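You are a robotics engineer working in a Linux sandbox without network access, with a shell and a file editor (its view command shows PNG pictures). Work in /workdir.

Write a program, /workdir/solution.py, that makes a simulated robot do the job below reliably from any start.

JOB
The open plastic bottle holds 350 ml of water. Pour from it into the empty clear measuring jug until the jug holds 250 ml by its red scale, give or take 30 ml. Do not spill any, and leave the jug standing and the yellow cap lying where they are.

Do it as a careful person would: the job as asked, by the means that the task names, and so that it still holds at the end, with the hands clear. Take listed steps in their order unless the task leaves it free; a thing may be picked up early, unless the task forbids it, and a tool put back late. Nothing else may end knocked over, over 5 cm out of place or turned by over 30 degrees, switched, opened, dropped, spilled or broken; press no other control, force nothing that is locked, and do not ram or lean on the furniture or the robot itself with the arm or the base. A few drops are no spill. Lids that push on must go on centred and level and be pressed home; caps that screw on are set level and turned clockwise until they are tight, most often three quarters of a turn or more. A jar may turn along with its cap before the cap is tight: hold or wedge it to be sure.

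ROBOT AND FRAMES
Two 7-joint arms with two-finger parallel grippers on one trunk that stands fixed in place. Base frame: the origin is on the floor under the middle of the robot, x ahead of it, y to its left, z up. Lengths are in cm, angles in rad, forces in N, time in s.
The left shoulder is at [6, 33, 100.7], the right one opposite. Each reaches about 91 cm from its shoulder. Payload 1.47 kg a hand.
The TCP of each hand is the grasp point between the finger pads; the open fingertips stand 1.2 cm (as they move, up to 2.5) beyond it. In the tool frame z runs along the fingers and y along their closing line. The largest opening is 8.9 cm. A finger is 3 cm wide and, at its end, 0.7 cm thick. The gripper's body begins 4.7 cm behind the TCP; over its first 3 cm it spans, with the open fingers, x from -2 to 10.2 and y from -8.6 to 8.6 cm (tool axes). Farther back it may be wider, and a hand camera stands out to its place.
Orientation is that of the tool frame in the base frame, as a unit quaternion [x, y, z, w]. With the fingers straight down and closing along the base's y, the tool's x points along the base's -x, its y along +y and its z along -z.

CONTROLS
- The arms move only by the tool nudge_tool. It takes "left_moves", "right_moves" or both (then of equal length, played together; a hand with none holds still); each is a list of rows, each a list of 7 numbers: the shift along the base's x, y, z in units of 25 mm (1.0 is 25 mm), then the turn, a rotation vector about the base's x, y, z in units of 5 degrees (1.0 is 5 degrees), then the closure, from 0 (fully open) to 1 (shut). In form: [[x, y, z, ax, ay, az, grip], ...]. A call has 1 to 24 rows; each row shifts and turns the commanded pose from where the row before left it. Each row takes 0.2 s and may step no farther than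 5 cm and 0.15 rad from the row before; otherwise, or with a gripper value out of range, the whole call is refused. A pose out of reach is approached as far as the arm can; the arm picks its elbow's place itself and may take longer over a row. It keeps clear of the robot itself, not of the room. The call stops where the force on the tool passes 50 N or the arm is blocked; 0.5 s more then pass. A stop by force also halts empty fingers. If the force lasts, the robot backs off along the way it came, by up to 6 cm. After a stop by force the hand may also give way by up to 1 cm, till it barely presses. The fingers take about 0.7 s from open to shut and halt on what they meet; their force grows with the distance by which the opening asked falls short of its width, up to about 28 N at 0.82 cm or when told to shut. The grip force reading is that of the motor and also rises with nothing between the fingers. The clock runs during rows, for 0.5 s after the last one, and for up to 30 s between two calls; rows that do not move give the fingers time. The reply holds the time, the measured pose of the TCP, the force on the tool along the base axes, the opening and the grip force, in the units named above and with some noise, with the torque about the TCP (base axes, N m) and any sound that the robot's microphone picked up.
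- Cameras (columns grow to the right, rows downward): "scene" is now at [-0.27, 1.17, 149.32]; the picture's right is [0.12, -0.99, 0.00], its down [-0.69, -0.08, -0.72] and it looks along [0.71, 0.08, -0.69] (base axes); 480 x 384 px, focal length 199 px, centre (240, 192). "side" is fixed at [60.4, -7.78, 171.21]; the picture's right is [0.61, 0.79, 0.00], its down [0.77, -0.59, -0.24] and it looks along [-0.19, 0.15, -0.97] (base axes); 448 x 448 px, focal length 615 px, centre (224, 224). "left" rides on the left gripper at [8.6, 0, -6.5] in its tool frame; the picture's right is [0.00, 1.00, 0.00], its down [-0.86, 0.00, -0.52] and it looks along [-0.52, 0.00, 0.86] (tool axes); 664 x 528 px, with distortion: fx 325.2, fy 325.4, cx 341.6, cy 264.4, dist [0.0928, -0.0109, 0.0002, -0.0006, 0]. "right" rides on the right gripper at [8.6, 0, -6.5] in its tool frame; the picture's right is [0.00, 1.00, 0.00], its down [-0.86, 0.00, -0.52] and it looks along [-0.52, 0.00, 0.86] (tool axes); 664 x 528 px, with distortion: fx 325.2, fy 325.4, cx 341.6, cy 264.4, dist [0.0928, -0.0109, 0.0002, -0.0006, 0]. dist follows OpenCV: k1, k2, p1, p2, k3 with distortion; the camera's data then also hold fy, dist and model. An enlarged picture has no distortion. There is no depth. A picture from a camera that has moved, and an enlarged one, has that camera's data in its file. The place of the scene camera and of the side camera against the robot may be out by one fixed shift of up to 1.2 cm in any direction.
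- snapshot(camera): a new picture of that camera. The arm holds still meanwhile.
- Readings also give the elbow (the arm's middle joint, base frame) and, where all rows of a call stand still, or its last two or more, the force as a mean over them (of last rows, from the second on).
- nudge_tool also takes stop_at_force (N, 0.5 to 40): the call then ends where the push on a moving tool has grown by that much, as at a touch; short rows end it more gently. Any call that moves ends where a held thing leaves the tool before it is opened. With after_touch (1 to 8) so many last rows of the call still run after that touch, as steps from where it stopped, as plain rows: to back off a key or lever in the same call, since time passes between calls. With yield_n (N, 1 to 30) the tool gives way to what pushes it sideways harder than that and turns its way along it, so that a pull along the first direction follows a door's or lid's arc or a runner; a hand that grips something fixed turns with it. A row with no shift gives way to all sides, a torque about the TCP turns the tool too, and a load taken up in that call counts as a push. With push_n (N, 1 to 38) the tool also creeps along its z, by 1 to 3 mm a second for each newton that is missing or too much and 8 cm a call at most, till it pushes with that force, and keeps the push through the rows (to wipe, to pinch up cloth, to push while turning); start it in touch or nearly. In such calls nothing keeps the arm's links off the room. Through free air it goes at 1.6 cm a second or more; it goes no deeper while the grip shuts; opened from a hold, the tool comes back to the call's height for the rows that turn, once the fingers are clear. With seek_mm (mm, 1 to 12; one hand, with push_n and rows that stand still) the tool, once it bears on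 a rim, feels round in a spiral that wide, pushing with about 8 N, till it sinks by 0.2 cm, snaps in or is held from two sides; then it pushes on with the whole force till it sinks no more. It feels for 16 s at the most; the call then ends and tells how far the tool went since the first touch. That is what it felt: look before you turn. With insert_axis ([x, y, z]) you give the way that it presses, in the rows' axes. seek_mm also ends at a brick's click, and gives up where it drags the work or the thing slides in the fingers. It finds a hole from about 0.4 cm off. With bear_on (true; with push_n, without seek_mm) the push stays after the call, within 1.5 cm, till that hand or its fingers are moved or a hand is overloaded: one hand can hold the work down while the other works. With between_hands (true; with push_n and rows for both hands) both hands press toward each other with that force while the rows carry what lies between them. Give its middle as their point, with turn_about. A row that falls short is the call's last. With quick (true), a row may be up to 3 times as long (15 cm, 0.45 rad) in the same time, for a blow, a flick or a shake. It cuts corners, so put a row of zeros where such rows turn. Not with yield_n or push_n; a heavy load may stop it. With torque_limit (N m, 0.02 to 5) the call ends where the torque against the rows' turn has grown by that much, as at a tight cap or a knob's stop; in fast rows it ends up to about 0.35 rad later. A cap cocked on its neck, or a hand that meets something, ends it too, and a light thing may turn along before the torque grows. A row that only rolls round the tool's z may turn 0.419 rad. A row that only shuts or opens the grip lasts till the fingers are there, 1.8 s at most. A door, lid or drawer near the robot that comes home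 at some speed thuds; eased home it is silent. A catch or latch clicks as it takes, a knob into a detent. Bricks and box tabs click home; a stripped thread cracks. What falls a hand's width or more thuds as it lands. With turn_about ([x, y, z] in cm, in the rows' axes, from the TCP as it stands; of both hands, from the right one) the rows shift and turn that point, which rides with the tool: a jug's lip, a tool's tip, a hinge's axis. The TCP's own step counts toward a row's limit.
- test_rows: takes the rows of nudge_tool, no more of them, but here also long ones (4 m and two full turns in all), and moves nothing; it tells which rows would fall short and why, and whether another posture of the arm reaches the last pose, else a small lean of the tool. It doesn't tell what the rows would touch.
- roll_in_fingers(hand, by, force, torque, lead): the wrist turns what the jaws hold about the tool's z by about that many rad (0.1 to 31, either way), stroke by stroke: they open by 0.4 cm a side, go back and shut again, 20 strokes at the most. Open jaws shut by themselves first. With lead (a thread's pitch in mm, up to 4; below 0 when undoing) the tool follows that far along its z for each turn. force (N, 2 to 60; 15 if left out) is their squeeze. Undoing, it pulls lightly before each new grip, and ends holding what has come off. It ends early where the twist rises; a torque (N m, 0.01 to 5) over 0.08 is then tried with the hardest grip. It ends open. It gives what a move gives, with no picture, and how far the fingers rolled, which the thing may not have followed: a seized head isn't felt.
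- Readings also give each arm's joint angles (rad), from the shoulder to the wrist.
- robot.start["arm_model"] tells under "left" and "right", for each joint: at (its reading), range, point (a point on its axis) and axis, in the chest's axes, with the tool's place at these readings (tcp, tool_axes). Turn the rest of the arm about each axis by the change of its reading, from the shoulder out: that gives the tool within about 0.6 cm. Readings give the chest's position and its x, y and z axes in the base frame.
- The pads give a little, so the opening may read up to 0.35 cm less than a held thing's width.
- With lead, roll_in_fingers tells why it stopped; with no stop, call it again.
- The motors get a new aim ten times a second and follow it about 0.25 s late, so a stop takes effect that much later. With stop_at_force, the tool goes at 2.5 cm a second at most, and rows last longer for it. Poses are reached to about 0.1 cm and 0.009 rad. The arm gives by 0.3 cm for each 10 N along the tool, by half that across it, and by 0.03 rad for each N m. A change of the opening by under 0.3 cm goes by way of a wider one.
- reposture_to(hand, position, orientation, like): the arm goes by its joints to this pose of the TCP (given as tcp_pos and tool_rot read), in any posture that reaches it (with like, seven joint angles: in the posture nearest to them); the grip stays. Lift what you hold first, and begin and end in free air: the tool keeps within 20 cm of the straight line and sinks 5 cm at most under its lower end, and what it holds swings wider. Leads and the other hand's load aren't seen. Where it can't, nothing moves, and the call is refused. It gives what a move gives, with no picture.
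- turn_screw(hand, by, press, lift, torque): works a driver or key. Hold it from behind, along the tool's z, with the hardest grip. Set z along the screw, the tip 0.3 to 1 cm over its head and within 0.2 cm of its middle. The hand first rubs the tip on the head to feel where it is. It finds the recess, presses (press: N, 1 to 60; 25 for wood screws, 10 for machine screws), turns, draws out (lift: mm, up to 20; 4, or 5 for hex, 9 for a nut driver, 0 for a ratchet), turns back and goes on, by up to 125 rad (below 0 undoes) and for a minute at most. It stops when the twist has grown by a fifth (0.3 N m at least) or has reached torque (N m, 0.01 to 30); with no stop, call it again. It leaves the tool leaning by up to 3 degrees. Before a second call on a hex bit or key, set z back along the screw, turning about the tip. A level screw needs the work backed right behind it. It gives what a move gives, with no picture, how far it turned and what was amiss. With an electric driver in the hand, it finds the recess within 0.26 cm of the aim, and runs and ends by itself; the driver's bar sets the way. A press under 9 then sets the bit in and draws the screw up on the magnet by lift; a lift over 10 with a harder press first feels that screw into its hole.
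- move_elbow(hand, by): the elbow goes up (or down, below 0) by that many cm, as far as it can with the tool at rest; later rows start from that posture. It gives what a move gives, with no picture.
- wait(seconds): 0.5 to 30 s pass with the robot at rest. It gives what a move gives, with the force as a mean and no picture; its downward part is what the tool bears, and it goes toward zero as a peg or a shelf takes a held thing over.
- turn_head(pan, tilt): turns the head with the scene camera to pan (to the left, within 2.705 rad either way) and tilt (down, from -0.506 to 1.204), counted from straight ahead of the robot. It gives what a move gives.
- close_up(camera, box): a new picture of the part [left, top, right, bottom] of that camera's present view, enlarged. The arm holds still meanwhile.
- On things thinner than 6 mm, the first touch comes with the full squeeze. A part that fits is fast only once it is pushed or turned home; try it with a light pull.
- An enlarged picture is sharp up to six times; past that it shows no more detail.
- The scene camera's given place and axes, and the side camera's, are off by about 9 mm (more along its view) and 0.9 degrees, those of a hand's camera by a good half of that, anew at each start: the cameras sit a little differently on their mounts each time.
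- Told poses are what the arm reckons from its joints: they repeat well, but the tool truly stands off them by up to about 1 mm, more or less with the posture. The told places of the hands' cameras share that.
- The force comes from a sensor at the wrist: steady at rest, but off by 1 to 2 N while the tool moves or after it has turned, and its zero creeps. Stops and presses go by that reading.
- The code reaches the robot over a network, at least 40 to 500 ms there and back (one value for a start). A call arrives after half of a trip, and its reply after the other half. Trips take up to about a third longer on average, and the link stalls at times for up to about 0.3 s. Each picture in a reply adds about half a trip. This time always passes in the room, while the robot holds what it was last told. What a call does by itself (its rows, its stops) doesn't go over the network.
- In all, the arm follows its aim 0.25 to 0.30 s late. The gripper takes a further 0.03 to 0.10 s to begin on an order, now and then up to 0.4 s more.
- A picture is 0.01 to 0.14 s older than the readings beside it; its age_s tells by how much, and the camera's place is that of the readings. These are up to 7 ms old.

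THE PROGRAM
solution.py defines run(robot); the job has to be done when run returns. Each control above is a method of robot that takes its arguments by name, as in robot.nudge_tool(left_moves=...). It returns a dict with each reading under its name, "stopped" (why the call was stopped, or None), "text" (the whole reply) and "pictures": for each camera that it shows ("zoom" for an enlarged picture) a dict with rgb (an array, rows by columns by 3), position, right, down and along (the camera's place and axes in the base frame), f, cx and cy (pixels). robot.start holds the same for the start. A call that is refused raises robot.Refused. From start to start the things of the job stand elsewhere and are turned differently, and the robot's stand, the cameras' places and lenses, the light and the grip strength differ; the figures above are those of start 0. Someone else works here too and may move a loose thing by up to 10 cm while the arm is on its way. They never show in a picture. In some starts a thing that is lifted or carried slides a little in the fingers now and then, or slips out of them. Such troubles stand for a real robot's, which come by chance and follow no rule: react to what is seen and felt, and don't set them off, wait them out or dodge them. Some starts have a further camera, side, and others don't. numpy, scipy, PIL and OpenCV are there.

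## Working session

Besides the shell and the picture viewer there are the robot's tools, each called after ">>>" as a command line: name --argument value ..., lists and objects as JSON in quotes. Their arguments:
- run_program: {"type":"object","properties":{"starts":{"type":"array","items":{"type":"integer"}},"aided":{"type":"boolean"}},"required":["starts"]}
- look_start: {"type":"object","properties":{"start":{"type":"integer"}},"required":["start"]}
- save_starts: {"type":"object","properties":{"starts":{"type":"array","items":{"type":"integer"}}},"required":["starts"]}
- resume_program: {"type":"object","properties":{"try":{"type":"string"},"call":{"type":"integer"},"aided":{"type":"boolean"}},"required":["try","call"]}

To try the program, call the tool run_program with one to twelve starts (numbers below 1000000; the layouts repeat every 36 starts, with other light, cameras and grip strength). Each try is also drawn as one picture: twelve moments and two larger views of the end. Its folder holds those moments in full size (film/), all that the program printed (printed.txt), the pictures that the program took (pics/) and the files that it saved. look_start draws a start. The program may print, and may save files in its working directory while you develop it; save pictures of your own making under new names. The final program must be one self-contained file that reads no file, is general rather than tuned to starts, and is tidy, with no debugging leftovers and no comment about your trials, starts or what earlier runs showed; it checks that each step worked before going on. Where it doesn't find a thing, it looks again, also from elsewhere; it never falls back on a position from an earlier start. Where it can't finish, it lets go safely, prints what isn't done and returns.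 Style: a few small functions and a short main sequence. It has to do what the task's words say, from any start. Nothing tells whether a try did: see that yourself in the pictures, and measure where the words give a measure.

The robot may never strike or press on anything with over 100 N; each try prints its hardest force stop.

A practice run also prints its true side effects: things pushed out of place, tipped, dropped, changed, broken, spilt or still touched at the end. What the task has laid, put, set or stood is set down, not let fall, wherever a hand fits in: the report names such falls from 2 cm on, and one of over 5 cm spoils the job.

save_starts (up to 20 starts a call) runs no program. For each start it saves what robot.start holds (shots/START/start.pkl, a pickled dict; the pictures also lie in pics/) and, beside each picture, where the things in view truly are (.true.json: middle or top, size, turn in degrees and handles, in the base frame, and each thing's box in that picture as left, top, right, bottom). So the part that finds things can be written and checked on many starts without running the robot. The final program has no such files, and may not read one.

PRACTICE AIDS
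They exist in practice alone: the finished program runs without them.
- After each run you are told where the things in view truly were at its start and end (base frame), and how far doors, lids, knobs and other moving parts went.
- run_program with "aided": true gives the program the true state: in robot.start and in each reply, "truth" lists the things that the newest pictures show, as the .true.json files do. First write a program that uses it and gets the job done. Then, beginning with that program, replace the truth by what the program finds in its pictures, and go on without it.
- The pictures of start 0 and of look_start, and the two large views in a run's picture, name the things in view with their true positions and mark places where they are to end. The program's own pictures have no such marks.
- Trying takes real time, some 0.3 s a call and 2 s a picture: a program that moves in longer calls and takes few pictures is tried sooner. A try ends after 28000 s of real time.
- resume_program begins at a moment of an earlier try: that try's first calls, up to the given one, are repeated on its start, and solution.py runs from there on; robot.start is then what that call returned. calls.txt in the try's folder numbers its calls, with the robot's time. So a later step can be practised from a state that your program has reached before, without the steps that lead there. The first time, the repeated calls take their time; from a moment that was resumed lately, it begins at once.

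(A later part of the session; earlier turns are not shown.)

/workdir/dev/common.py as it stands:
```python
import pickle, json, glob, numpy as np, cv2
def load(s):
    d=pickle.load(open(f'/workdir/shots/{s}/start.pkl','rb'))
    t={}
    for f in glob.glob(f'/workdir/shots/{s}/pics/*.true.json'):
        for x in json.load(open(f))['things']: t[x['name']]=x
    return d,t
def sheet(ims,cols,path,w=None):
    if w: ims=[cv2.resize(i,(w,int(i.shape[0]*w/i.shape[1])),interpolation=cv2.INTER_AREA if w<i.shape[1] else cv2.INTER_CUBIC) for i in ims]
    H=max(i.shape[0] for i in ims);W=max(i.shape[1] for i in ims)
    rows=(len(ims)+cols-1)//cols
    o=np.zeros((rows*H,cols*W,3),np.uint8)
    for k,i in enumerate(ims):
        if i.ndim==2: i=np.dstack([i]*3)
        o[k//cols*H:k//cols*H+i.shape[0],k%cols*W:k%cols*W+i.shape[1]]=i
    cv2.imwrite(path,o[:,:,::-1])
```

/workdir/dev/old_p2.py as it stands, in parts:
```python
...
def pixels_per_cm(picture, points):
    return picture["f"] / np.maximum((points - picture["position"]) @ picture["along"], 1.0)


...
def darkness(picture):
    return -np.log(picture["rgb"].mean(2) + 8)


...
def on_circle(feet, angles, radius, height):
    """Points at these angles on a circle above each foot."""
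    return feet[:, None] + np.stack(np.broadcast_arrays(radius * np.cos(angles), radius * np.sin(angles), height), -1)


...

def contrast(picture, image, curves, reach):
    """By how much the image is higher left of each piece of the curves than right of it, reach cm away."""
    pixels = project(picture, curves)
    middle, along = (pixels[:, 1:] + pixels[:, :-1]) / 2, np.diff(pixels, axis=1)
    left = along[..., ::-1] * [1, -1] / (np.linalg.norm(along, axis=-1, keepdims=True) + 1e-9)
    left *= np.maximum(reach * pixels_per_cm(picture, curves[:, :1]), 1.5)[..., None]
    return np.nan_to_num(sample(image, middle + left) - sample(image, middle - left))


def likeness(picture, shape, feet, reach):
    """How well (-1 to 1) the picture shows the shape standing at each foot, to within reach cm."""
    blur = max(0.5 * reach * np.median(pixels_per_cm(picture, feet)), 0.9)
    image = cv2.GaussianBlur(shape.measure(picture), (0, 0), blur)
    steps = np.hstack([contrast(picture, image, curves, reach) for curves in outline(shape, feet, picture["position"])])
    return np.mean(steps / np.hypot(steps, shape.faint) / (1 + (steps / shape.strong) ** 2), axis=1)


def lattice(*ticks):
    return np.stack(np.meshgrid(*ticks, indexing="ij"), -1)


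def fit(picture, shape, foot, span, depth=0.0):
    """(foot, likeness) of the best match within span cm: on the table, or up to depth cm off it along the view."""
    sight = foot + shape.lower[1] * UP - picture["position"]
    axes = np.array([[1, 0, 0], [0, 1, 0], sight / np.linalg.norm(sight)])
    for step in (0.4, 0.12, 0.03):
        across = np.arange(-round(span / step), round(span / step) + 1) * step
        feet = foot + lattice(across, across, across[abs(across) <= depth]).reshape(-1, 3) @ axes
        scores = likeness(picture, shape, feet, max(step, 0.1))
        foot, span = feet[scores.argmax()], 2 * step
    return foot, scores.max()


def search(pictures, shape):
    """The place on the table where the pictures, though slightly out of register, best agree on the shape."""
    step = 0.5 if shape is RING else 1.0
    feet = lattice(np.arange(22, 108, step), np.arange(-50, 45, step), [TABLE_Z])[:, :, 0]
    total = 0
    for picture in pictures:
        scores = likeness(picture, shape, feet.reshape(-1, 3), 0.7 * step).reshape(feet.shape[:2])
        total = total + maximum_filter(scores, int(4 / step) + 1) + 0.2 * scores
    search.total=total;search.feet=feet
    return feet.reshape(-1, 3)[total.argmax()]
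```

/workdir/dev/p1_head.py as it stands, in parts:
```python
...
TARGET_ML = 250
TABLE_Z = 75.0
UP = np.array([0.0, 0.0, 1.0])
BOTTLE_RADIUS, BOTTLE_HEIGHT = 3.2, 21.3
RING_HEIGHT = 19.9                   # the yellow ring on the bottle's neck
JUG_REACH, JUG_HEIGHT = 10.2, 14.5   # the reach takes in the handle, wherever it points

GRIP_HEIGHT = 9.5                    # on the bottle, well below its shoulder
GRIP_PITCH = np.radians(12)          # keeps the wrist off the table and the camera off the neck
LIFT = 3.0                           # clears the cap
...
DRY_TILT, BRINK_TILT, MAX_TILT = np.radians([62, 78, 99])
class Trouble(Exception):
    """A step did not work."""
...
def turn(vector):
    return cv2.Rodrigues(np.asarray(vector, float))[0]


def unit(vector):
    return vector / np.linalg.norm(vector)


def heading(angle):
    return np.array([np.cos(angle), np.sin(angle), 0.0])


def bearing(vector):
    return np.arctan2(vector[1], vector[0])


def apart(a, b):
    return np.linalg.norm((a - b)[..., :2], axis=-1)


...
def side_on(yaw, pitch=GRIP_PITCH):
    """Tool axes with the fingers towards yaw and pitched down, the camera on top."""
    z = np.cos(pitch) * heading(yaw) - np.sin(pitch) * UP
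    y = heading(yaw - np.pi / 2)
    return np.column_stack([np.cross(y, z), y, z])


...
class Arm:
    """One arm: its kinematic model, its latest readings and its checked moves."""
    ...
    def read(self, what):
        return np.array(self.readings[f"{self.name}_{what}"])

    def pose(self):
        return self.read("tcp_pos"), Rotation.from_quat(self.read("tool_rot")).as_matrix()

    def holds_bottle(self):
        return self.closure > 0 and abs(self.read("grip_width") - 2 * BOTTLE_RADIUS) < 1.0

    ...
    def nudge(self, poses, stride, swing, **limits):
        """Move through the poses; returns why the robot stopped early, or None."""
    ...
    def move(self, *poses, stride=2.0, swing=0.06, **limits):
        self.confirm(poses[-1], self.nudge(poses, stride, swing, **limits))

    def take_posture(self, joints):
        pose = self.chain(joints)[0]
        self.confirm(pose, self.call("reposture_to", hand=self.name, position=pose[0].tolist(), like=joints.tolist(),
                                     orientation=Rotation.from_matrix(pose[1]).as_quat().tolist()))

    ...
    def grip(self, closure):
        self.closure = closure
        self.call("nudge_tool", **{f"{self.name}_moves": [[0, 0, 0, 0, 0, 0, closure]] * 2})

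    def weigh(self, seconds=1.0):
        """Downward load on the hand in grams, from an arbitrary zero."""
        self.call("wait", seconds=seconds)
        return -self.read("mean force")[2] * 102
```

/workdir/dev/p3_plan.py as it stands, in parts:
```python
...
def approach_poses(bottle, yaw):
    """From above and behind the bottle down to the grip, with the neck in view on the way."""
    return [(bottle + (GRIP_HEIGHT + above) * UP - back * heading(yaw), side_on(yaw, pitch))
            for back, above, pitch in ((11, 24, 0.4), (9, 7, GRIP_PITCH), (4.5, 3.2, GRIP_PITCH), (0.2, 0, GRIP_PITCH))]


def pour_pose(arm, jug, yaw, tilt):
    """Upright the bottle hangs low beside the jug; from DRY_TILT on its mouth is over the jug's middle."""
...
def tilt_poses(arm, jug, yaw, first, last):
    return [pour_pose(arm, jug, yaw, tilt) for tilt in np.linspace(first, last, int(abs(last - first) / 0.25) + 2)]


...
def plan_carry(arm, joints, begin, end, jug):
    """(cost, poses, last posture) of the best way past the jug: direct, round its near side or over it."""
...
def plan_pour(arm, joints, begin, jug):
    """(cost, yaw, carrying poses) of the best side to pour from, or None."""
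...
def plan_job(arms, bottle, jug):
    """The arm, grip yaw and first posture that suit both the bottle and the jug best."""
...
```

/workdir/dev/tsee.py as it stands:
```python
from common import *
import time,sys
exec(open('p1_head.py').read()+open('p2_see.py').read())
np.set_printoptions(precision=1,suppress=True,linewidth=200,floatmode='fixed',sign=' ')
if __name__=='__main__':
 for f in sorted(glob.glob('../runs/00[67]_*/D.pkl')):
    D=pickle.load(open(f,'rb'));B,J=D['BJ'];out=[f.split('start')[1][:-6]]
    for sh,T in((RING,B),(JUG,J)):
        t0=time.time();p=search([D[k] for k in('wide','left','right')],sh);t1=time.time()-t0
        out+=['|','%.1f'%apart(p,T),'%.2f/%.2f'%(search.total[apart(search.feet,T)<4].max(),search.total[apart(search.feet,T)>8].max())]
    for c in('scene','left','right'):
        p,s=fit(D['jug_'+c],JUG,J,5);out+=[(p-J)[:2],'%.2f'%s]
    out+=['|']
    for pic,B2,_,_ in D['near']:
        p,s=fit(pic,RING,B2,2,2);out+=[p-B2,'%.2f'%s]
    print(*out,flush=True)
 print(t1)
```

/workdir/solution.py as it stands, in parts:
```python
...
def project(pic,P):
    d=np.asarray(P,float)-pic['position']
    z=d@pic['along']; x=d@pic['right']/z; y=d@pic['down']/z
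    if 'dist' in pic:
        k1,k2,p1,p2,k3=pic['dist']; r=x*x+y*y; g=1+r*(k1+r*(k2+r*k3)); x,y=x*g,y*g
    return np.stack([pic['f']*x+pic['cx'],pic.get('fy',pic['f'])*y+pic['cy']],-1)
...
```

View /workdir/pics/a.png

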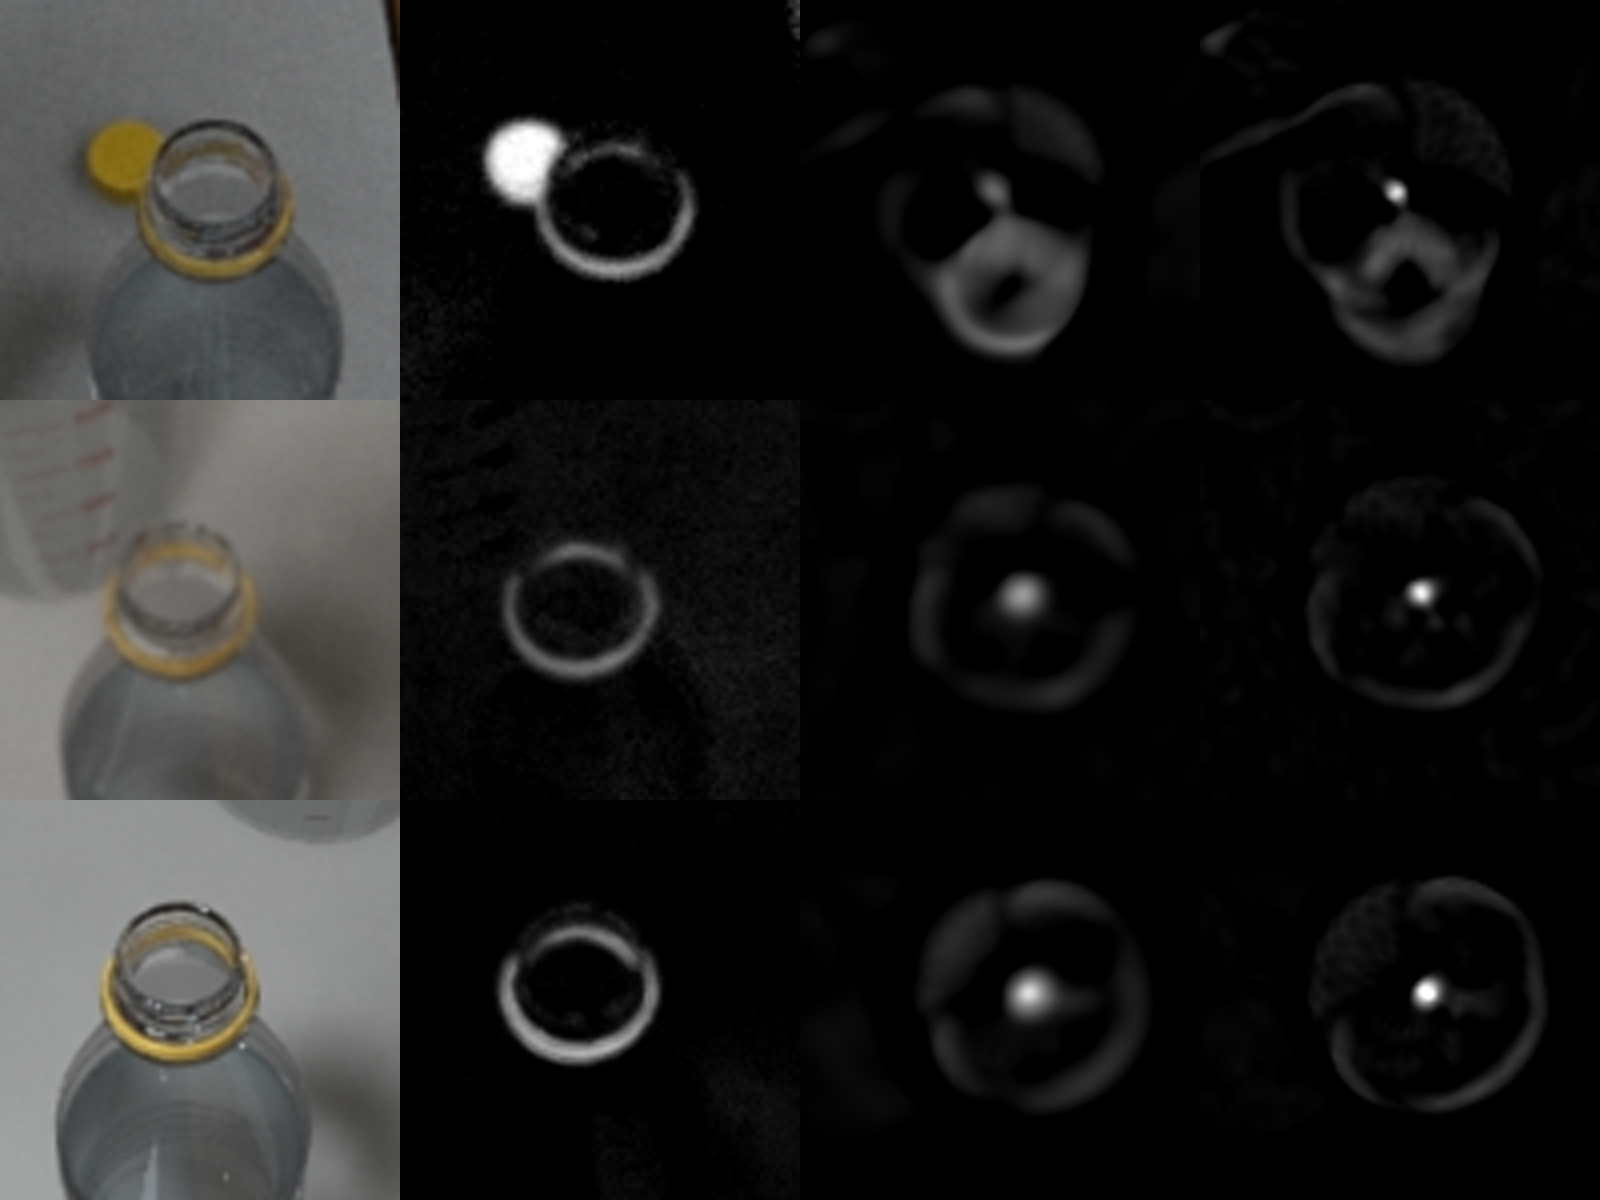

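```bash
cd /workdir/dev; cat > v2.py <<'E'
from tsee import *
L=pickle.load(open('../runs/005_start4/log.pkl','rb'))
Z=[None]+[o['pictures']['zoom'] for n,k,o in L if n=='close_up']
print(len(Z),[(z['rgb'].shape,z['f'],z['position']) for z in Z[-5:]])
sheet([z['rgb'] for z in [Z[8],Z[10]]+Z[-4:]],3,'../pics/a.png',w=640)
E
python v2.py
```

```text
18 [((524, 664, 3), 924.0, array([  38.5,   23.2,  113.1])), ((524, 664, 3), 924.0, array([  38.5,   23.2,  113.1])), ((384, 480, 3), 1239.6, array([   0.3,    1.7,  150.5])), ((384, 480, 3), 1697.7, array([   0.3,    1.7,  150.5])), ((524, 664, 3), 1030.6, array([  38.5,   23.2,  113.1]))]
```

View /workdir/pics/a.png

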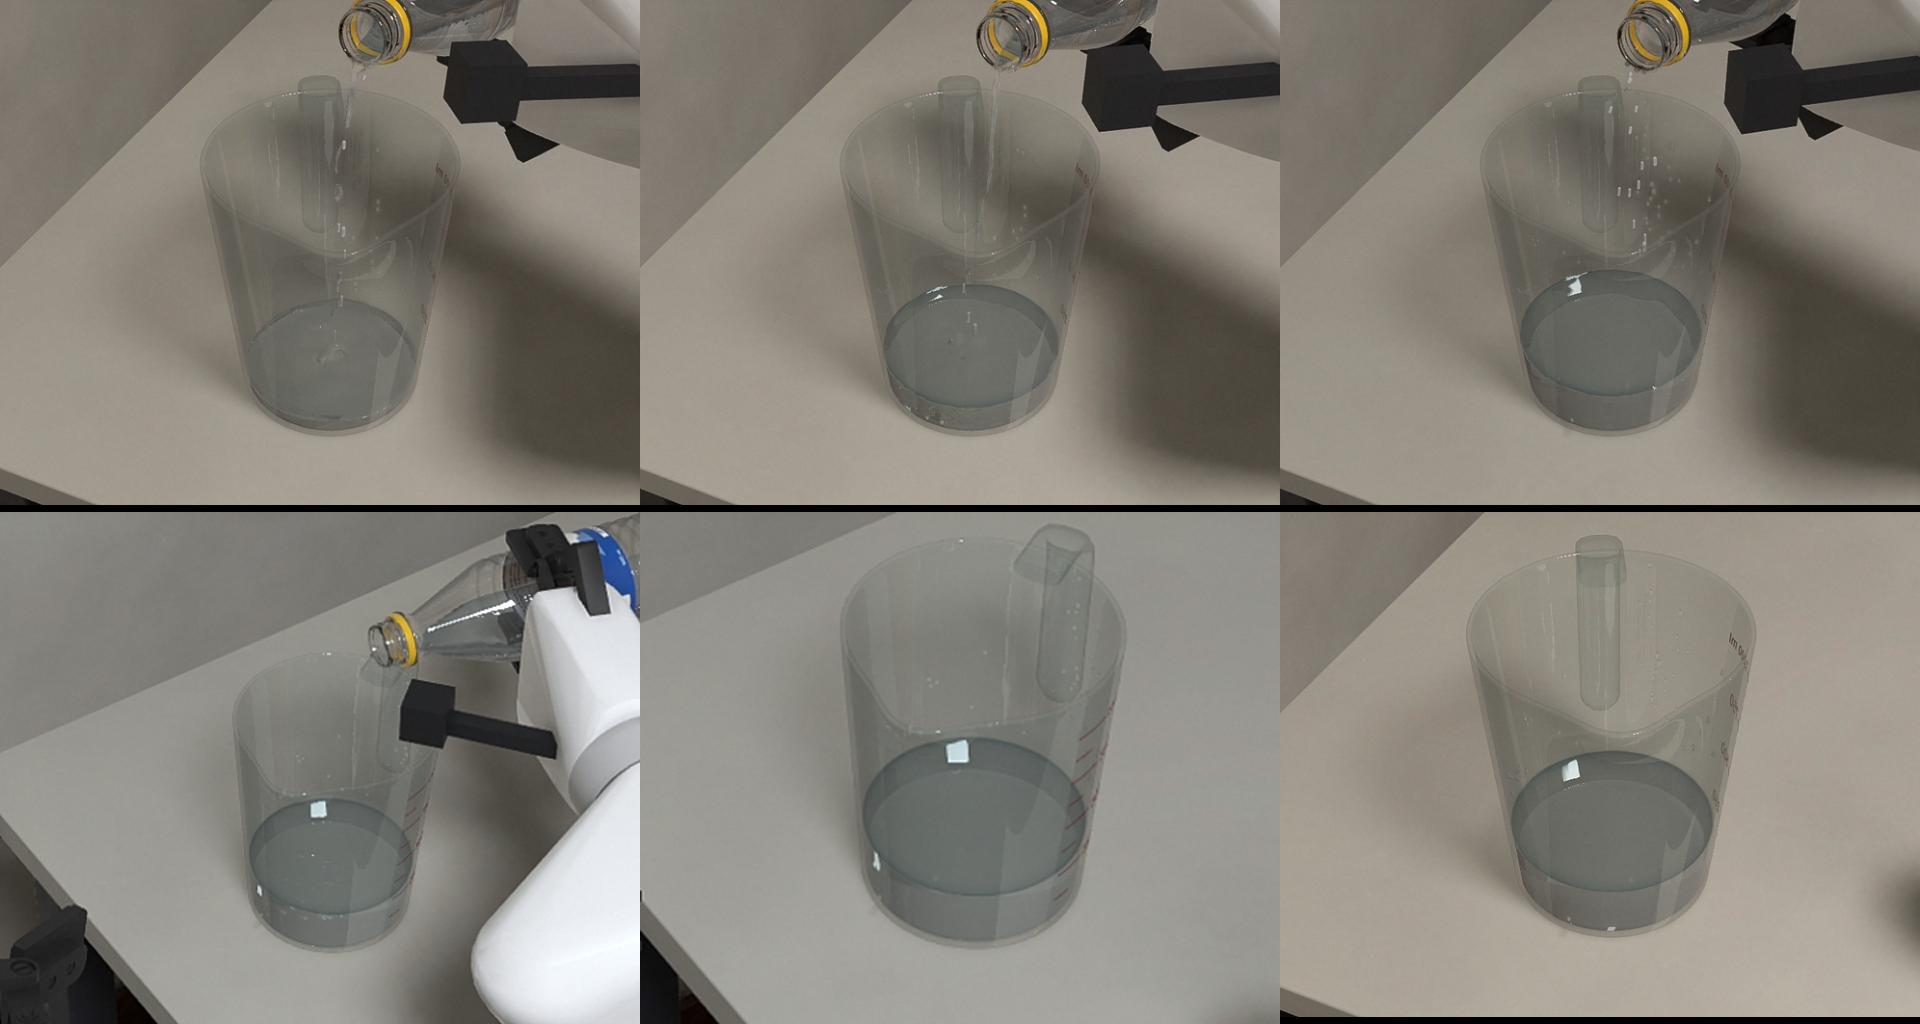

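```bash
cd /workdir/dev; python - <<'E'
s=open('p2_see.py').read()
a=s.index("# A thing is known by its outline");b=s.index("def contrast")
s=s[:a]+'''# A thing is known by its outline: the curves, for each trial place, that have its inside on their left.
# The inside stands out in one measure of colour, by a contrast between faint and strong; grain is the
# size of its finest features, and height that of its middle above its foot.
Shape = namedtuple("Shape", "outline height grain measure faint strong")
JUG = Shape(partial(cone_outline, (5.0, 0.05), (6.0, JUG_HEIGHT)), JUG_HEIGHT / 2, 0.4, darkness, 0.05, 0.5)
RING = Shape(partial(cone_outline, (1.58, RING_HEIGHT - 0.25), (1.54, RING_HEIGHT + 0.25)),
             RING_HEIGHT, 0.2, yellowness, 0.15, 5.0)
FINGERS = Shape(finger_outline, 0.0, 0.2, darkness, 0.7, 9.0)
LIKE_ENOUGH = 0.3


'''+s[b:]
a=s.index("def fit(");b=s.index("def search")
s=s[:a]+'''def fit(picture, shape, foot, span, within="table"):
    """(foot, likeness) of the best match up to span cm away: on the table, across the view or in space."""
    ways = np.array([picture["right"], picture["down"], 2 * unit(foot + shape.height * UP - picture["position"])])
    ways = {"table": np.eye(3)[:2], "view": ways[:2], "space": ways}[within]
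    for step in (shape.grain, 0.09, 0.03):
        ticks = np.arange(-round(span / step), round(span / step) + 1) * step
        feet = foot + lattice(*[ticks] * len(ways)).reshape(-1, len(ways)) @ ways
        scores = likeness(picture, shape, feet, max(step, 0.08))
        foot, span = feet[scores.argmax()], 1.5 * step
    return foot, scores.max()


'''+s[b:]
s=s.replace("step = 0.5 if shape is RING else 1.0","step = 2.5 * shape.grain")
s+='''

def read_level(picture, jug):
    """(ml, likeness): the place on the scale at which the edge of the water's surface runs round the jug."""
    jug, _ = fit(picture, JUG, jug, 1.2, "space")
    heights = np.arange(0.0, 6.0, 0.02)[:, None]
    edges = on_circle(jug + heights * UP, np.linspace(0, 2 * np.pi, 90), 4.78 + 0.069 * heights, 0.0)
    steps = contrast(picture, cv2.GaussianBlur(darkness(picture), (0, 0), 0.9), edges, 0.1)
    scores = np.mean(steps / np.hypot(steps, 0.1), axis=1)
    return np.interp(heights[scores.argmax(), 0], SCALE_HEIGHTS, SCALE_ML), scores.max()


class Camera:
    """A camera at rest: one whole picture tells where to enlarge, and things at known places set its aim right."""

    def __init__(self, robot, name):
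        self.robot, self.name, self.aim = robot, name, np.eye(3)
        self.view = robot.snapshot(camera=name)["pictures"][name]

    def aimed(self, picture):
        return {**picture, **{key: self.aim @ picture[key] for key in CAMERA_AXES}}

    def register(self, seen, known):
        eye = self.view["position"]
        self.aim = turn(np.cross(unit(seen - eye), unit(known - eye))) @ self.aim

    def zoom(self, middle, radius):
        centre, half = project(self.aimed(self.view), middle), radius * pixels_per_cm(self.view, middle)
        box = np.clip([centre - half, centre + half], 0, self.view["rgb"].shape[1::-1]).astype(int)
        if min(box[1] - box[0]) < 20:
            return self.robot.snapshot(camera=self.name)["pictures"][self.name]
        return self.robot.close_up(camera=self.name, box=box.ravel().tolist())["pictures"]["zoom"]

    def find(self, shape, foot, span):
        """Where the shape stands, up to span cm from foot; None if it isn't seen."""
        foot, score = fit(self.aimed(self.zoom(foot + shape.height * UP, span + 9)), shape, foot, span)
        return foot if score > LIKE_ENOUGH else None
'''
open('p2_see.py','w').write(s)
s=open('p1_head.py').read()
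s=s.replace("\nGRIP_HEIGHT =","SCALE_ML, SCALE_HEIGHTS = (0, 125, 250, 375, 500), (0.45, 2.15, 3.75, 5.3, 6.75)   # the red marks\n\nGRIP_HEIGHT =",1)
open('p1_head.py','w').write(s)
E
cat > p4_steps.py <<'E'


# ---------------------------------------------------------------- the steps

class Table:
    """Where the bottle and the jug stand, and the cameras that watch them."""

    def __init__(self, robot, arms):
        for pan, lean in ((-0.05, 0.0), (0.2, 0.3), (-0.3, -0.25)):
            for arm in arms:
                arm.take_posture(arm.REST + lean * np.array([0, 1, 0, -1, 0, 0.5, 0]))
            robot.turn_head(pan=pan, tilt=0.8)
            self.cameras = [Camera(robot, name) for name in ("scene", "left", "right")]
            pictures = [self.cameras[0].zoom(68 * heading(pan) + 80 * UP, 45)] + [c.view for c in self.cameras[1:]]
            self.bottle, self.jug = (self.locate(shape, search(pictures, shape)) for shape in (RING, JUG))
            if self.bottle is not None and self.jug is not None:
                return
        raise Trouble("the standing bottle and jug were not both found")

    def locate(self, shape, guess):
        """The place that two or more cameras confirm, the nearer ones counting for more; else None."""
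        sightings = [(camera, camera.find(shape, guess, 5)) for camera in self.cameras]
        sightings = [(camera, foot) for camera, foot in sightings if foot is not None]
        if len(sightings) < 2:
            return None
        weights = [pixels_per_cm(camera.view, foot) for camera, foot in sightings]
        place = np.average([foot for _, foot in sightings], axis=0, weights=weights)
        for camera, foot in sightings:
            camera.register(foot + shape.height * UP, place + shape.height * UP)
        return place

    def jug_moved(self):
        """Look for the jug again, and tell whether it is seen elsewhere."""
        for camera in self.cameras:
            foot = camera.find(JUG, self.jug, 12)
            if foot is not None:
                moved, self.jug = apart(foot, self.jug) > 2.5, foot
                return moved
        return False


def take_bottle(arm, table, yaw):
    """Close in on the bottle, looking before each move, then grip and lift it."""
    mounts = [(np.zeros(3), LIKE_ENOUGH)]
    for stage, (span, within) in enumerate(((12, "table"), (1.4, "space"), (1.0, "space")), 1):
        if stage < 3 and table.jug_moved():
            raise Trouble("the jug has been moved")
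        picture, (tcp, axes) = Camera(arm.robot, arm.name).view, arm.pose()
        mounts.append(fit(in_frame(picture, tcp, axes), FINGERS, np.zeros(3), 1.0, "space"))
        eye = picture["position"] - axes @ max(mounts, key=lambda mount: mount[1])[0]
        foot, score = fit({**picture, "position": eye}, RING, table.bottle, span, within)
        if score < LIKE_ENOUGH or apart(foot, table.bottle) > 3:
            raise Trouble("the bottle is not where it was")
        table.bottle = np.r_[foot[:2], TABLE_Z]
        arm.move(approach_poses(table.bottle, yaw)[stage])
    empty = arm.weigh()
    arm.grip(1.0)
    if not arm.holds_bottle():
        raise Trouble("the fingers missed the bottle")
    arm.move((arm.pose()[0] + LIFT * UP, side_on(yaw)), stride=1.0)
    if arm.weigh() - empty < 60:
        raise Trouble("the bottle did not come up")


def watch(arm, table):
    """Place the jug by the held bottle's ring, seen in the same picture; returns the ml in the jug."""
    tcp, axes = arm.pose()
    axes = axes @ side_on(0.0).T
    base, ring = tcp - GRIP_HEIGHT * axes[:, 2], tcp + (RING_HEIGHT - GRIP_HEIGHT) * axes[:, 2]
    for camera in table.cameras:
        picture = camera.zoom(table.jug + 11 * UP, 14)
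        offset, ring_score = fit(in_frame(camera.aimed(picture), base, axes), RING, np.zeros(3), 4, "view")
        if ring_score > LIKE_ENOUGH:
            camera.register(ring + axes @ offset, ring)
            foot, jug_score = fit(camera.aimed(picture), JUG, table.jug, 5)
            if jug_score > LIKE_ENOUGH:
                table.jug = foot
                return read_level(camera.aimed(picture), foot)[0]
    raise Trouble("the jug is not seen under the bottle's mouth")


def carry_to_jug(arm, table):
    """Bring the bottle beside the jug; returns the yaw to pour with."""
    table.jug_moved()
    for _ in range(3):
        plan = plan_pour(arm, arm.read("joint angles"), arm.pose(), table.jug)
        if not plan:
            raise Trouble("the jug is out of reach")
        arm.move(*plan[2])
        if not table.jug_moved():
            return plan[1]
    raise Trouble("the jug does not stay in its place")


def pour(arm, table, yaw):
    """Roll the bottle over the jug till the level is at the mark, then upright again; returns the ml read."""
    jug, tilt = table.jug, DRY_TILT
    try:
        arm.move(*tilt_poses(arm, jug, yaw, 0.0, tilt))
        ml = watch(arm, table)
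        while ml < TARGET_ML - 7 and tilt < MAX_TILT:
            if apart(jug, table.jug) > 0.7:
                jug = table.jug
            elif tilt < BRINK_TILT:
                tilt = min(tilt + 0.15, BRINK_TILT)
            else:
                tilt += np.radians(np.clip((TARGET_ML - ml) / 70, 0.35, 2.0))
            arm.move(pour_pose(arm, jug, yaw, tilt), swing=0.03)
            arm.weigh()
            ml = watch(arm, table)
        arm.move(pour_pose(arm, jug, yaw, DRY_TILT))
        arm.weigh(2.0)
        return watch(arm, table)
    finally:
        arm.move(*tilt_poses(arm, jug, yaw, DRY_TILT, 0.0))


def put_back(arm, table, yaw):
    """Stand the bottle where it was taken from."""
    table.jug_moved()
    position, axes = approach_poses(table.bottle, yaw)[-1]
    plan = plan_carry(arm, arm.read("joint angles"), arm.pose(), (position + LIFT * UP, axes), table.jug)
    arm.move(*plan[1])
    if not arm.nudge([(position - 1.0 * UP, axes)], 0.3, 0.06, stop_at_force=4):
        raise Trouble("the bottle did not meet the table")


def withdraw(arm):
    """Open the hand and take it back and up."""
    arm.grip(0.0)
    tcp, axes = arm.pose()
    if tcp[2] < TABLE_Z + BOTTLE_HEIGHT:
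        arm.move(*approach_poses(np.r_[tcp[:2], TABLE_Z], bearing(axes[:, 2]))[-2::-1])


def attempt(robot, arms):
    table = Table(robot, arms)
    _, arm, yaw, posture = plan_job(arms, table.bottle, table.jug)
    table.cameras = [camera for camera in table.cameras if camera.name != arm.name]
    arm.take_posture(posture)
    try:
        take_bottle(arm, table, yaw)
        return pour(arm, table, carry_to_jug(arm, table))
    finally:
        if arm.holds_bottle():
            put_back(arm, table, yaw)
        withdraw(arm)


def run(robot):
    arms = [Arm(robot, "right"), Arm(robot, "left")]
    for _ in range(3):
        try:
            print(f"Done: the jug holds {attempt(robot, arms):.0f} ml.")
            return
        except (Trouble, robot.Refused) as trouble:
            print(f"Trouble: {trouble}.")
    print("Not done")
E
cat > dev_tail.py <<'E'


# ================= development logging
import pickle, time, traceback
np.set_printoptions(precision=2, suppress=True, linewidth=200)
_run = run
class _Spy:
    def __init__(s, robot):
        s._r = robot; s.start = robot.start; s.Refused = robot.Refused; s.log = [('start', {}, robot.start)]; s.now = robot.start; s.T = {}
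    def __getattr__(s, name):
        def f(**k):
            o = getattr(s._r, name)(**k); s.log.append((name, k, o))
            if 'left_tcp_pos' in o or 'right_tcp_pos' in o: s.now = {**s.now, **o}
            if o.get('stopped'): print('   STOP', len(s.log) - 1, name, o['stopped'])
            for key in o:
                if not key.startswith(('left', 'right', 'chest', 'head', 'time', 'text', 'pict', 'truth', 'stopped')): print('   KEY', len(s.log) - 1, key, o[key])
            for t in o.get('truth') or []:
                c = np.array(t['centre']) if 'centre' in t else None
                if t['name'] == 'water bottle':
                    for h in ('left', 'right'):
                        if s.now[h + '_grip_width'] < 8:
                            R = Rotation.from_quat(s.now[h + '_tool_rot']).as_matrix() @ side_on(0.).T
                            d = (c - s.now[h + '_tcp_pos']) @ R
                            if np.abs(d - s.T.get('inhand', 99)).max() > .3: print('   INHAND', len(s.log) - 1, d); s.T['inhand'] = d
                elif c is not None:
                    if t['name'] in s.T and apart(c, s.T[t['name']]) > .3: print('   MOVED', len(s.log) - 1, t['name'], c - s.T[t['name']])
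                    s.T[t['name']] = c
                    if t['name'] == 'measuring jug': s.T['J'] = np.r_[c[:2], 75] - 1.45 * heading(np.radians(t['yaw']))
            return o
        return f
def run(robot):
    spy = _Spy(robot); G = globals()
    def wrap(owner, name, show):
        g = owner[name] if isinstance(owner, dict) else getattr(owner, name)
        def f(*a, **k):
            r = g(*a, **k); m = show(r, *a, **k)
            if m: print('%3d %5.1f' % (len(spy.log) - 1, spy.now['time']), name, *m)
            return r
        owner.__setitem__(name, f) if isinstance(owner, dict) else setattr(owner, name, f)
    fits = []
    def sfit(r, pic, shape, foot, span, within='table'):
        n = 'JUG' if shape is JUG else 'RING' if shape is RING else 'FING'
        d = r[0] - spy.T['J'] if n == 'JUG' and 'J' in spy.T else r[0]
        if any(f.name == 'watch' for f in traceback.extract_stack()) and r[1] > LIKE_ENOUGH: fits.append('%s %s %.2f' % (n[0], d, r[1])); return
        return n, within, span, d, '%.2f' % r[1]
    def slevel(r, pic, jug):
        spy.levels.append((len(spy.log) - 1, {k: v for k, v in pic.items() if k != 'rgb'}, jug)); fits.append('lv %s' % np.array(r))
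    def swatch(r, arm, table):
        m = ['tilt %.1f' % np.degrees(np.arccos((arm.pose()[1] @ side_on(0.).T)[2, 2])), 'g %.0f' % (-102 * spy.now.get(arm.name + '_mean force', [0] * 3)[2])] + fits[:]; fits.clear(); return m
    spy.levels = []
    wrap(G, 'fit', sfit); wrap(G, 'read_level', slevel); wrap(G, 'watch', swatch)
    wrap(G, 'plan_job', lambda r, arms, b, j: (r[1].name, 'cost %.2f yaw %.2f' % (r[0], r[2]), b, j))
    wrap(Arm, 'weigh', lambda r, arm, *a, **k: abs(arm.pose()[1][2, 1]) < .3 and ('%.0f' % r, arm.read('grip_width'), arm.read('grip_force')))
    if EXTRA:
        back = G['put_back']
        def put_back(arm, table, yaw):
            back(arm, table, yaw)
            p, R = arm.pose(); arm.grip(0.); a = arm.weigh(2); arm.grip(1.); arm.move((p + UP, R), stride=.5); b = arm.weigh(2); arm.move((p, R), stride=.5); arm.grip(0.); c = arm.weigh(2)
            print('LEFT IN BOTTLE', b - (a + c) / 2); spy.table = table
        G['put_back'] = put_back
    try:
        _run(spy)
        if EXTRA and 'table' in spy.__dict__:
            for c in spy.table.cameras:
                pic = c.aimed(c.zoom(spy.table.jug + 7 * UP, 11)); print('FINAL', c.name, read_level(pic, fit(pic, JUG, spy.table.jug, 3)[0]))
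    finally:
        pickle.dump({'log': spy.log, 'levels': spy.levels}, open('log.pkl', 'wb'))
E
cat > mk.sh <<'E'
#!/bin/bash
# mk.sh final | log | extra
cd /workdir/dev; cat p1_head.py p2_see.py p3_plan.py p4_steps.py > ../solution.py
if [ "$1" != final ]; then cat dev_tail.py >> ../solution.py; [ "$1" = extra ] && echo "EXTRA = True" >> ../solution.py || echo "EXTRA = False" >> ../solution.py; fi
python -c "exec(open('/workdir/solution.py').read())" && wc -l ../solution.py
E
chmod +x mk.sh; ./mk.sh extra; df -h /workdir | tail -1
```

```text
673 ../solution.py
/dev/vda        252G  2.2G   79G   3% /
```

>>> run_program --starts '[0,1,2,3]' --aided true

```text
start 0: the program ran to its end; ended at 101 s after 79 calls; force stops 0; side effects: water bottle is still touched; picture: runs/008_start0/film.png
truly, at the start (base frame, cm): water bottle middle [55.4, -10.0, 85.6], turned -2.0 degrees; measuring jug middle [62.2, 7.6, 82.2], turned 38.0 degrees
truly, at the end (base frame, cm): water bottle middle [55.8, -10.0, 85.6], turned -5.0 degrees; measuring jug middle [62.2, 7.6, 82.2], turned 38.0 degrees; lid middle [56.6, -28.2, 75.6], turned -135.0 degrees
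 37  44.6 watch tilt 78.0 g 527 R [-0.02  0.02  0.01] 0.69 J [0.12 0.53 0.  ] 0.65 J [-0.02  0.52  0.15] 0.65 lv [0.   0.33]
   KEY 40 6.00 times; it has an f, cx and cy of its own 
 40  47.8 watch tilt 80.3 g 533 R [ 0.01 -0.05 -0.04] 0.68 J [0.03 0.57 0.  ] 0.64 J [-0.07  0.53  0.1 ] 0.64 lv [0.   0.32]
   KEY 43 6.00 times; it has an f, cx and cy of its own 
 43  51.0 watch tilt 82.1 g 517 R [0.   0.03 0.03] 0.66 J [0.07 0.52 0.  ] 0.66 J [ 0.67  0.62 -0.59] 0.62 lv [0.   0.24]
   KEY 46 6.00 times; it has an f, cx and cy of its own 
 46  54.3 watch tilt 83.9 g 478 R [-0.02 -0.   -0.02] 0.64 J [0.13 0.62 0.  ] 0.62 J [ 0.66  0.75 -0.65] 0.60 lv [0.   0.35]
   KEY 49 6.00 times; it has an f, cx and cy of its own 
 49  57.5 watch tilt 86.0 g 452 R [0. 0. 0.] 0.62 J [0.13 0.54 0.  ] 0.65 J [-0.15  0.51  0.26] 0.67 lv [102.21   0.55]
   KEY 52 6.00 times; it has an f, cx and cy of its own 
 52  60.6 watch tilt 87.9 g 414 R [ 0.02 -0.02 -0.01] 0.62 J [0.07 0.58 0.  ] 0.62 J [-0.1   0.54  0.15] 0.63 lv [146.09   0.64]
   KEY 55 6.00 times; it has an f, cx and cy of its own 
 55  63.7 watch tilt 89.6 g 374 R [-0.02  0.02  0.01] 0.62 J [0.11 0.56 0.  ] 0.63 J [-0.46  0.52  0.62] 0.62 lv [180.47   0.63]
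   KEY 58 6.00 times; it has an f, cx and cy of its own 
 58  66.7 watch tilt 90.6 g 349 R [-0.02  0.   -0.02] 0.63 J [0.12 0.63 0.  ] 0.61 J [-0.03  0.62  0.16] 0.61 lv [202.34   0.6 ]
   KEY 61 6.00 times; it has an f, cx and cy of its own 
 61  69.7 watch tilt 91.0 g 332 R [ 0.04 -0.02  0.01] 0.64 J [0.25 0.73 0.  ] 0.63 J [0.21 0.69 0.02] 0.63 lv [210.16   0.34]
   KEY 64 6.00 times; it has an f, cx and cy of its own 
 64  72.6 watch tilt 91.6 g 329 R [-0.04  0.02 -0.01] 0.63 J [0.04 0.62 0.  ] 0.61 J [ 0.12  0.61 -0.09] 0.61 lv [244.53   0.56]
   KEY 67 6.10 times; it has an f, cx and cy of its own 
 67  78.2 watch tilt 62.2 g 280 R [ 0.05 -0.    0.04] 0.74 J [0.02 0.51 0.  ] 0.64 J [-0.12  0.47  0.15] 0.64 lv [246.09   0.79]
   KEY 69 4.17 times; it has an f, cx and cy of its own 
 69  83.5 fit JUG table 12 [0.11 0.61 0.  ] 0.66
   STOP 71 nudge_tool stopped in row 12 (right hand): the force on the tool changed by as much as was asked; the commanded pose now lies on the row's line, as far along as the tool got
 73  93.5 weigh -10 8.88 0.1
   INHAND 75 [-0.69 -0.03 -0.04]
 76  99.4 weigh 7 5.83 26.5
Trouble: the right hand did not get there: it fell short.
Trouble: it found no way there; nothing moved.
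Trouble: it found no way there; nothing moved.
Not done

start 1: the program ran to its end; ended at 124 s after 92 calls; force stops 0; side effects: none; picture: runs/008_start1/film.png
truly, at the start (base frame, cm): water bottle middle [43.7, 3.4, 85.6], turned -24.0 degrees; measuring jug middle [75.2, 25.6, 82.2], turned -28.0 degrees
truly, at the end (base frame, cm): water bottle middle [44.0, 3.1, 85.6], turned -27.0 degrees; measuring jug middle [75.2, 25.6, 82.2], turned -28.0 degrees
.4 watch tilt 86.1 g 134 R [-0.    0.02  0.04] 0.67 J [0.5  0.34 0.  ] 0.56 J [0.42 0.32 0.06] 0.56 lv [72.79  0.6 ]
   KEY 55 6.62 times; it has an f, cx and cy of its own 
 55  66.5 watch tilt 88.2 g 76 R [ 0.02 -0.02 -0.01] 0.67 J [-0.15  0.16  0.  ] 0.51 J [ 1.05  0.51 -0.92] 0.58 lv [139.84   0.55]
   KEY 58 6.51 times; it has an f, cx and cy of its own 
 58  69.5 watch tilt 89.2 g 41 R [ 0.02 -0.02 -0.01] 0.68 J [0.02 0.19 0.  ] 0.50 J [ 1.52  0.6  -1.38] 0.58 lv [155.47   0.42]
   KEY 61 6.51 times; it has an f, cx and cy of its own 
 61  72.4 watch tilt 91.2 g 19 R [-0.02  0.02  0.01] 0.66 J [0.1  0.25 0.  ] 0.54 J [ 1.97  0.98 -1.78] 0.55 lv [194.53   0.62]
   KEY 64 6.51 times; it has an f, cx and cy of its own 
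 64  75.5 watch tilt 91.8 g -33 R [ 0.02 -0.    0.03] 0.67 J [-0.    0.13  0.  ] 0.55 J [ 1.03  0.4  -0.82] 0.60 lv [213.28   0.47]
   KEY 67 6.51 times; it has an f, cx and cy of its own 
 67  78.4 watch tilt 92.3 g -31 R [-0.02  0.   -0.03] 0.67 J [0.35 0.31 0.  ] 0.55 J [0.37 0.31 0.05] 0.55 lv [211.72   0.68]
   KEY 70 6.62 times; it has an f, cx and cy of its own 
 70  81.4 watch tilt 92.5 g -39 R [0.01 0.02 0.06] 0.67 J [0.27 0.34 0.  ] 0.54 J [ 0.78  0.51 -0.39] 0.56 lv [230.47   0.63]
   KEY 73 6.51 times; it has an f, cx and cy of its own 
 73  84.4 watch tilt 93.2 g -60 R [ 0.   -0.02 -0.04] 0.67 J [0.35 0.24 0.  ] 0.56 J [-0.31  0.03  0.49] 0.52 lv [246.09   0.58]
   KEY 76 6.62 times; it has an f, cx and cy of its own 
 76  90.2 watch tilt 62.2 g -27 R [-0.05  0.   -0.05] 0.62 J [0.09 0.3  0.  ] 0.52 J [ 1.24  0.56 -0.97] 0.57 lv [266.94   0.52]
   KEY 78 4.46 times; it has an f, cx and cy of its own 
 78  95.7 fit JUG table 12 [0.08 0.3  0.  ] 0.64
   STOP 80 nudge_tool stopped in row 13 (right hand): the force on the tool changed by as much as was asked; the commanded pose now lies on the row's line, as far along as the tool got
 82 107.7 weigh -1 8.87 0.0
 85 113.0 weigh 123 5.92 27.6
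 88 118.3 weigh -0 8.84 0.1
LEFT IN BOTTLE 123.93
Done: the jug holds 267 ml.
   KEY 91 8.53 times; it has an f, cx and cy of its own 
 91 123.0 fit JUG table 3 [0.4  0.42 0.  ] 0.56
 91 123.0 fit JUG space 1.2 [ 0.79  0.6  -0.64] 0.60
FINAL scene (np.float64(265.3225806451613), np.float64(0.8280161015087605))
   KEY 92 4.83 times; it has an f, cx and cy of its own 
 92 123.0 fit JUG table 3 [ 0.2  -0.77  0.  ] 0.59
 92 123.0 fit JUG space 1.2 [-0.42 -0.75  0.68] 0.60
FINAL left (np.float64(254.03225806451616), np.float64(0.8305291693853617))

start 2: the program ran to its end; ended at 138 s after 103 calls; force stops 0; side effects: none; picture: runs/008_start2/film.png
truly, at the start (base frame, cm): water bottle middle [39.0, -5.7, 85.6], turned -59.0 degrees; measuring jug middle [78.4, 13.9, 82.2], turned -118.0 degrees; lid middle [51.1, -8.6, 75.6], turned -135.0 degrees
truly, at the end (base frame, cm): water bottle middle [39.3, -6.0, 85.6], turned -52.0 degrees; measuring jug middle [78.4, 13.9, 82.2], turned -118.0 degrees; lid middle [51.1, -8.6, 75.6], turned -135.0 degrees
3.29  0.  ] 0.65 J [ 0.72 -3.22 -0.56] 0.62 lv [171.09   0.55]
   KEY 65 6.00 times; it has an f, cx and cy of its own 
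 65  79.1 watch tilt 90.0 g 187 R [-0.03 -0.02 -0.06] 0.66 J [ 0.16 -3.35  0.  ] 0.58 J [ 2.18 -3.22 -1.9 ] 0.58 lv [207.03   0.32]
   KEY 68 6.00 times; it has an f, cx and cy of its own 
 68  82.1 watch tilt 90.4 g 184 R [0. 0. 0.] 0.67 J [ 0.13 -3.34  0.  ] 0.60 J [-0.19 -3.35  0.27] 0.62 lv [210.16   0.49]
   KEY 71 6.00 times; it has an f, cx and cy of its own 
 71  85.1 watch tilt 91.3 g 175 R [ 0.04  0.04 -0.04] 0.66 J [-0.03 -3.37  0.  ] 0.60 J [ 0.14 -3.35 -0.14] 0.60 lv [219.53   0.62]
   KEY 74 6.00 times; it has an f, cx and cy of its own 
 74  88.0 watch tilt 91.8 g 165 R [0.03 0.02 0.03] 0.67 J [-0.03 -3.24  0.  ] 0.61 J [ 1.92 -3.24 -1.3 ] 0.57 lv [166.41   0.19]
   KEY 77 6.00 times; it has an f, cx and cy of its own 
 77  91.0 watch tilt 92.7 g 153 R [0.03 0.02 0.03] 0.67 J [-0.07 -3.27  0.  ] 0.61 J [ 0.58 -3.23 -0.51] 0.59 lv [232.03   0.43]
   KEY 80 6.00 times; it has an f, cx and cy of its own 
 80  94.0 watch tilt 93.1 g 134 R [0. 0. 0.] 0.68 J [-0.08 -3.27  0.  ] 0.60 J [ 0.58 -3.14 -0.52] 0.58 lv [236.72   0.3 ]
   KEY 83 6.00 times; it has an f, cx and cy of its own 
 83  97.0 watch tilt 93.5 g 121 R [ 0.02  0.02 -0.03] 0.68 J [-0.12 -3.33  0.  ] 0.61 J [-0.34 -3.36  0.17] 0.62 lv [265.32   0.54]
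   KEY 86 6.00 times; it has an f, cx and cy of its own 
 86 102.7 watch tilt 62.2 g 191 R [-0.8  -1.03  0.14] 0.47 J [ 1.73 -2.77  0.  ] 0.58 J [ 1.64 -2.79  0.08] 0.58 lv [278.23   0.42]
   KEY 88 4.09 times; it has an f, cx and cy of its own 
 88 107.9 fit JUG table 12 [ 1.71 -2.65  0.  ] 0.60
   STOP 91 nudge_tool stopped in row 3 (left hand): the force on the tool changed by as much as was asked; the commanded pose now lies on the row's line, as far along as the tool got
 93 121.3 weigh -7 8.88 0.1
   INHAND 95 [-0.53 -0.03 -1.67]
 96 127.2 weigh 114 5.88 26.3
 99 132.4 weigh -1 8.88 0.0
LEFT IN BOTTLE 118.32000000000001
Done: the jug holds 278 ml.
   KEY 102 7.84 times; it has an f, cx and cy of its own 
102 137.2 fit JUG table 3 [ 2.19 -2.59  0.  ] 0.54
102 137.2 fit JUG space 1.2 [ 0.97 -2.94  0.78] 0.58
FINAL scene (np.float64(270.16129032258067), np.float64(0.6066548670513232))
   KEY 103 5.32 times; it has an f, cx and cy of its own 
103 137.2 fit JUG table 3 [-0.1  0.4  0. ] 0.58
103 137.2 fit JUG space 1.2 [ 0.88  0.93 -0.59] 0.54
FINAL right (np.float64(254.03225806451616), np.float64(0.45279841701977824))

start 3: the program ran to its end; ended at 104 s after 86 calls; force stops 0; side effects: none; picture: runs/008_start3/film.png
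truly, at the start (base frame, cm): water bottle middle [90.0, -8.7, 85.6], turned 100.0 degrees; measuring jug middle [70.5, 15.3, 82.2], turned 153.0 degrees
truly, at the end (base frame, cm): water bottle middle [90.1, -8.6, 85.6], turned 97.0 degrees; measuring jug middle [70.5, 15.3, 82.2], turned 153.0 degrees; lid middle [73.8, -11.0, 75.6], turned -135.0 degrees
.3 watch tilt 82.0 g 327 R [-0.04  0.02 -0.01] 0.64 J [-0.68 -0.28  0.  ] 0.60 J [-0.96 -0.34  0.26] 0.60 lv [0.   0.33]
   KEY 49 6.62 times; it has an f, cx and cy of its own 
 49  52.1 watch tilt 84.0 g 320 R [ 0.05 -0.04  0.  ] 0.63 J [-0.74 -0.22  0.  ] 0.61 J [-0.77 -0.23  0.03] 0.61 lv [0.   0.37]
   KEY 52 6.62 times; it has an f, cx and cy of its own 
 52  54.9 watch tilt 85.8 g 244 R [-0.05  0.02 -0.03] 0.64 J [-0.7  -0.25  0.  ] 0.59 J [-1.72 -0.48  1.07] 0.60 lv [81.62  0.53]
   KEY 55 6.62 times; it has an f, cx and cy of its own 
 55  57.6 watch tilt 88.3 g 202 R [-0.02  0.02  0.01] 0.64 J [-0.65 -0.19  0.  ] 0.59 J [-0.62 -0.17 -0.02] 0.59 lv [128.91   0.63]
   KEY 58 6.62 times; it has an f, cx and cy of its own 
 58  61.0 watch tilt 89.6 g 155 R [ 0.04 -0.02  0.01] 0.63 J [-0.12 -0.2   0.  ] 0.56 J [ 1.85  0.19 -2.37] 0.59 lv [0.   0.31]
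   KEY 61 6.62 times; it has an f, cx and cy of its own 
 61  64.0 watch tilt 91.6 g 133 R [-0.02  0.02  0.01] 0.64 J [-0.57 -0.18  0.  ] 0.62 J [ 0.34 -0.11 -0.43] 0.60 lv [166.41   0.52]
   KEY 64 6.62 times; it has an f, cx and cy of its own 
 64  66.5 watch tilt 93.1 g 107 R [0. 0. 0.] 0.64 J [-0.66 -0.23  0.  ] 0.62 J [-0.71 -0.23  0.04] 0.62 lv [236.72   0.64]
   KEY 67 6.62 times; it has an f, cx and cy of its own 
 67  69.1 watch tilt 93.1 g 76 R [ 0.02 -0.02 -0.01] 0.65 J [-0.69 -0.19  0.  ] 0.61 J [-1.78 -0.52  1.09] 0.62 lv [257.26   0.61]
   KEY 70 6.62 times; it has an f, cx and cy of its own 
 70  74.5 watch tilt 62.3 g 68 R [-0.   -0.04 -0.02] 0.65 J [-0.79 -0.28  0.  ] 0.59 J [ 0.12 -0.22 -0.76] 0.57 lv [255.65   0.51]
   KEY 72 4.47 times; it has an f, cx and cy of its own 
 72  79.5 fit JUG table 12 [-0.66 -0.25  0.  ] 0.63
   STOP 74 nudge_tool stopped in row 14 (right hand): the force on the tool changed by as much as was asked; the commanded pose now lies on the row's line, as far along as the tool got
 76  89.1 weigh 20 8.89 0.1
 79  94.8 weigh 121 6.01 27.9
 82  99.5 weigh -45 8.89 0.1
LEFT IN BOTTLE 133.62
Done: the jug holds 256 ml.
   KEY 85 8.73 times; it has an f, cx and cy of its own 
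 85 104.2 fit JUG table 3 [-0.29 -0.31  0.  ] 0.62
 85 104.2 fit JUG space 1.2 [ 0.02 -0.22 -0.25] 0.62
FINAL scene (np.float64(221.09375), np.float64(0.4812126982933403))
   KEY 86 4.63 times; it has an f, cx and cy of its own 
 86 104.2 fit JUG table 3 [ 0.22 -0.47  0.  ] 0.60
 86 104.2 fit JUG space 1.2 [ 0.9  -0.52 -0.56] 0.62
FINAL left (np.float64(224.21875), np.float64(0.4832931319685978))
```

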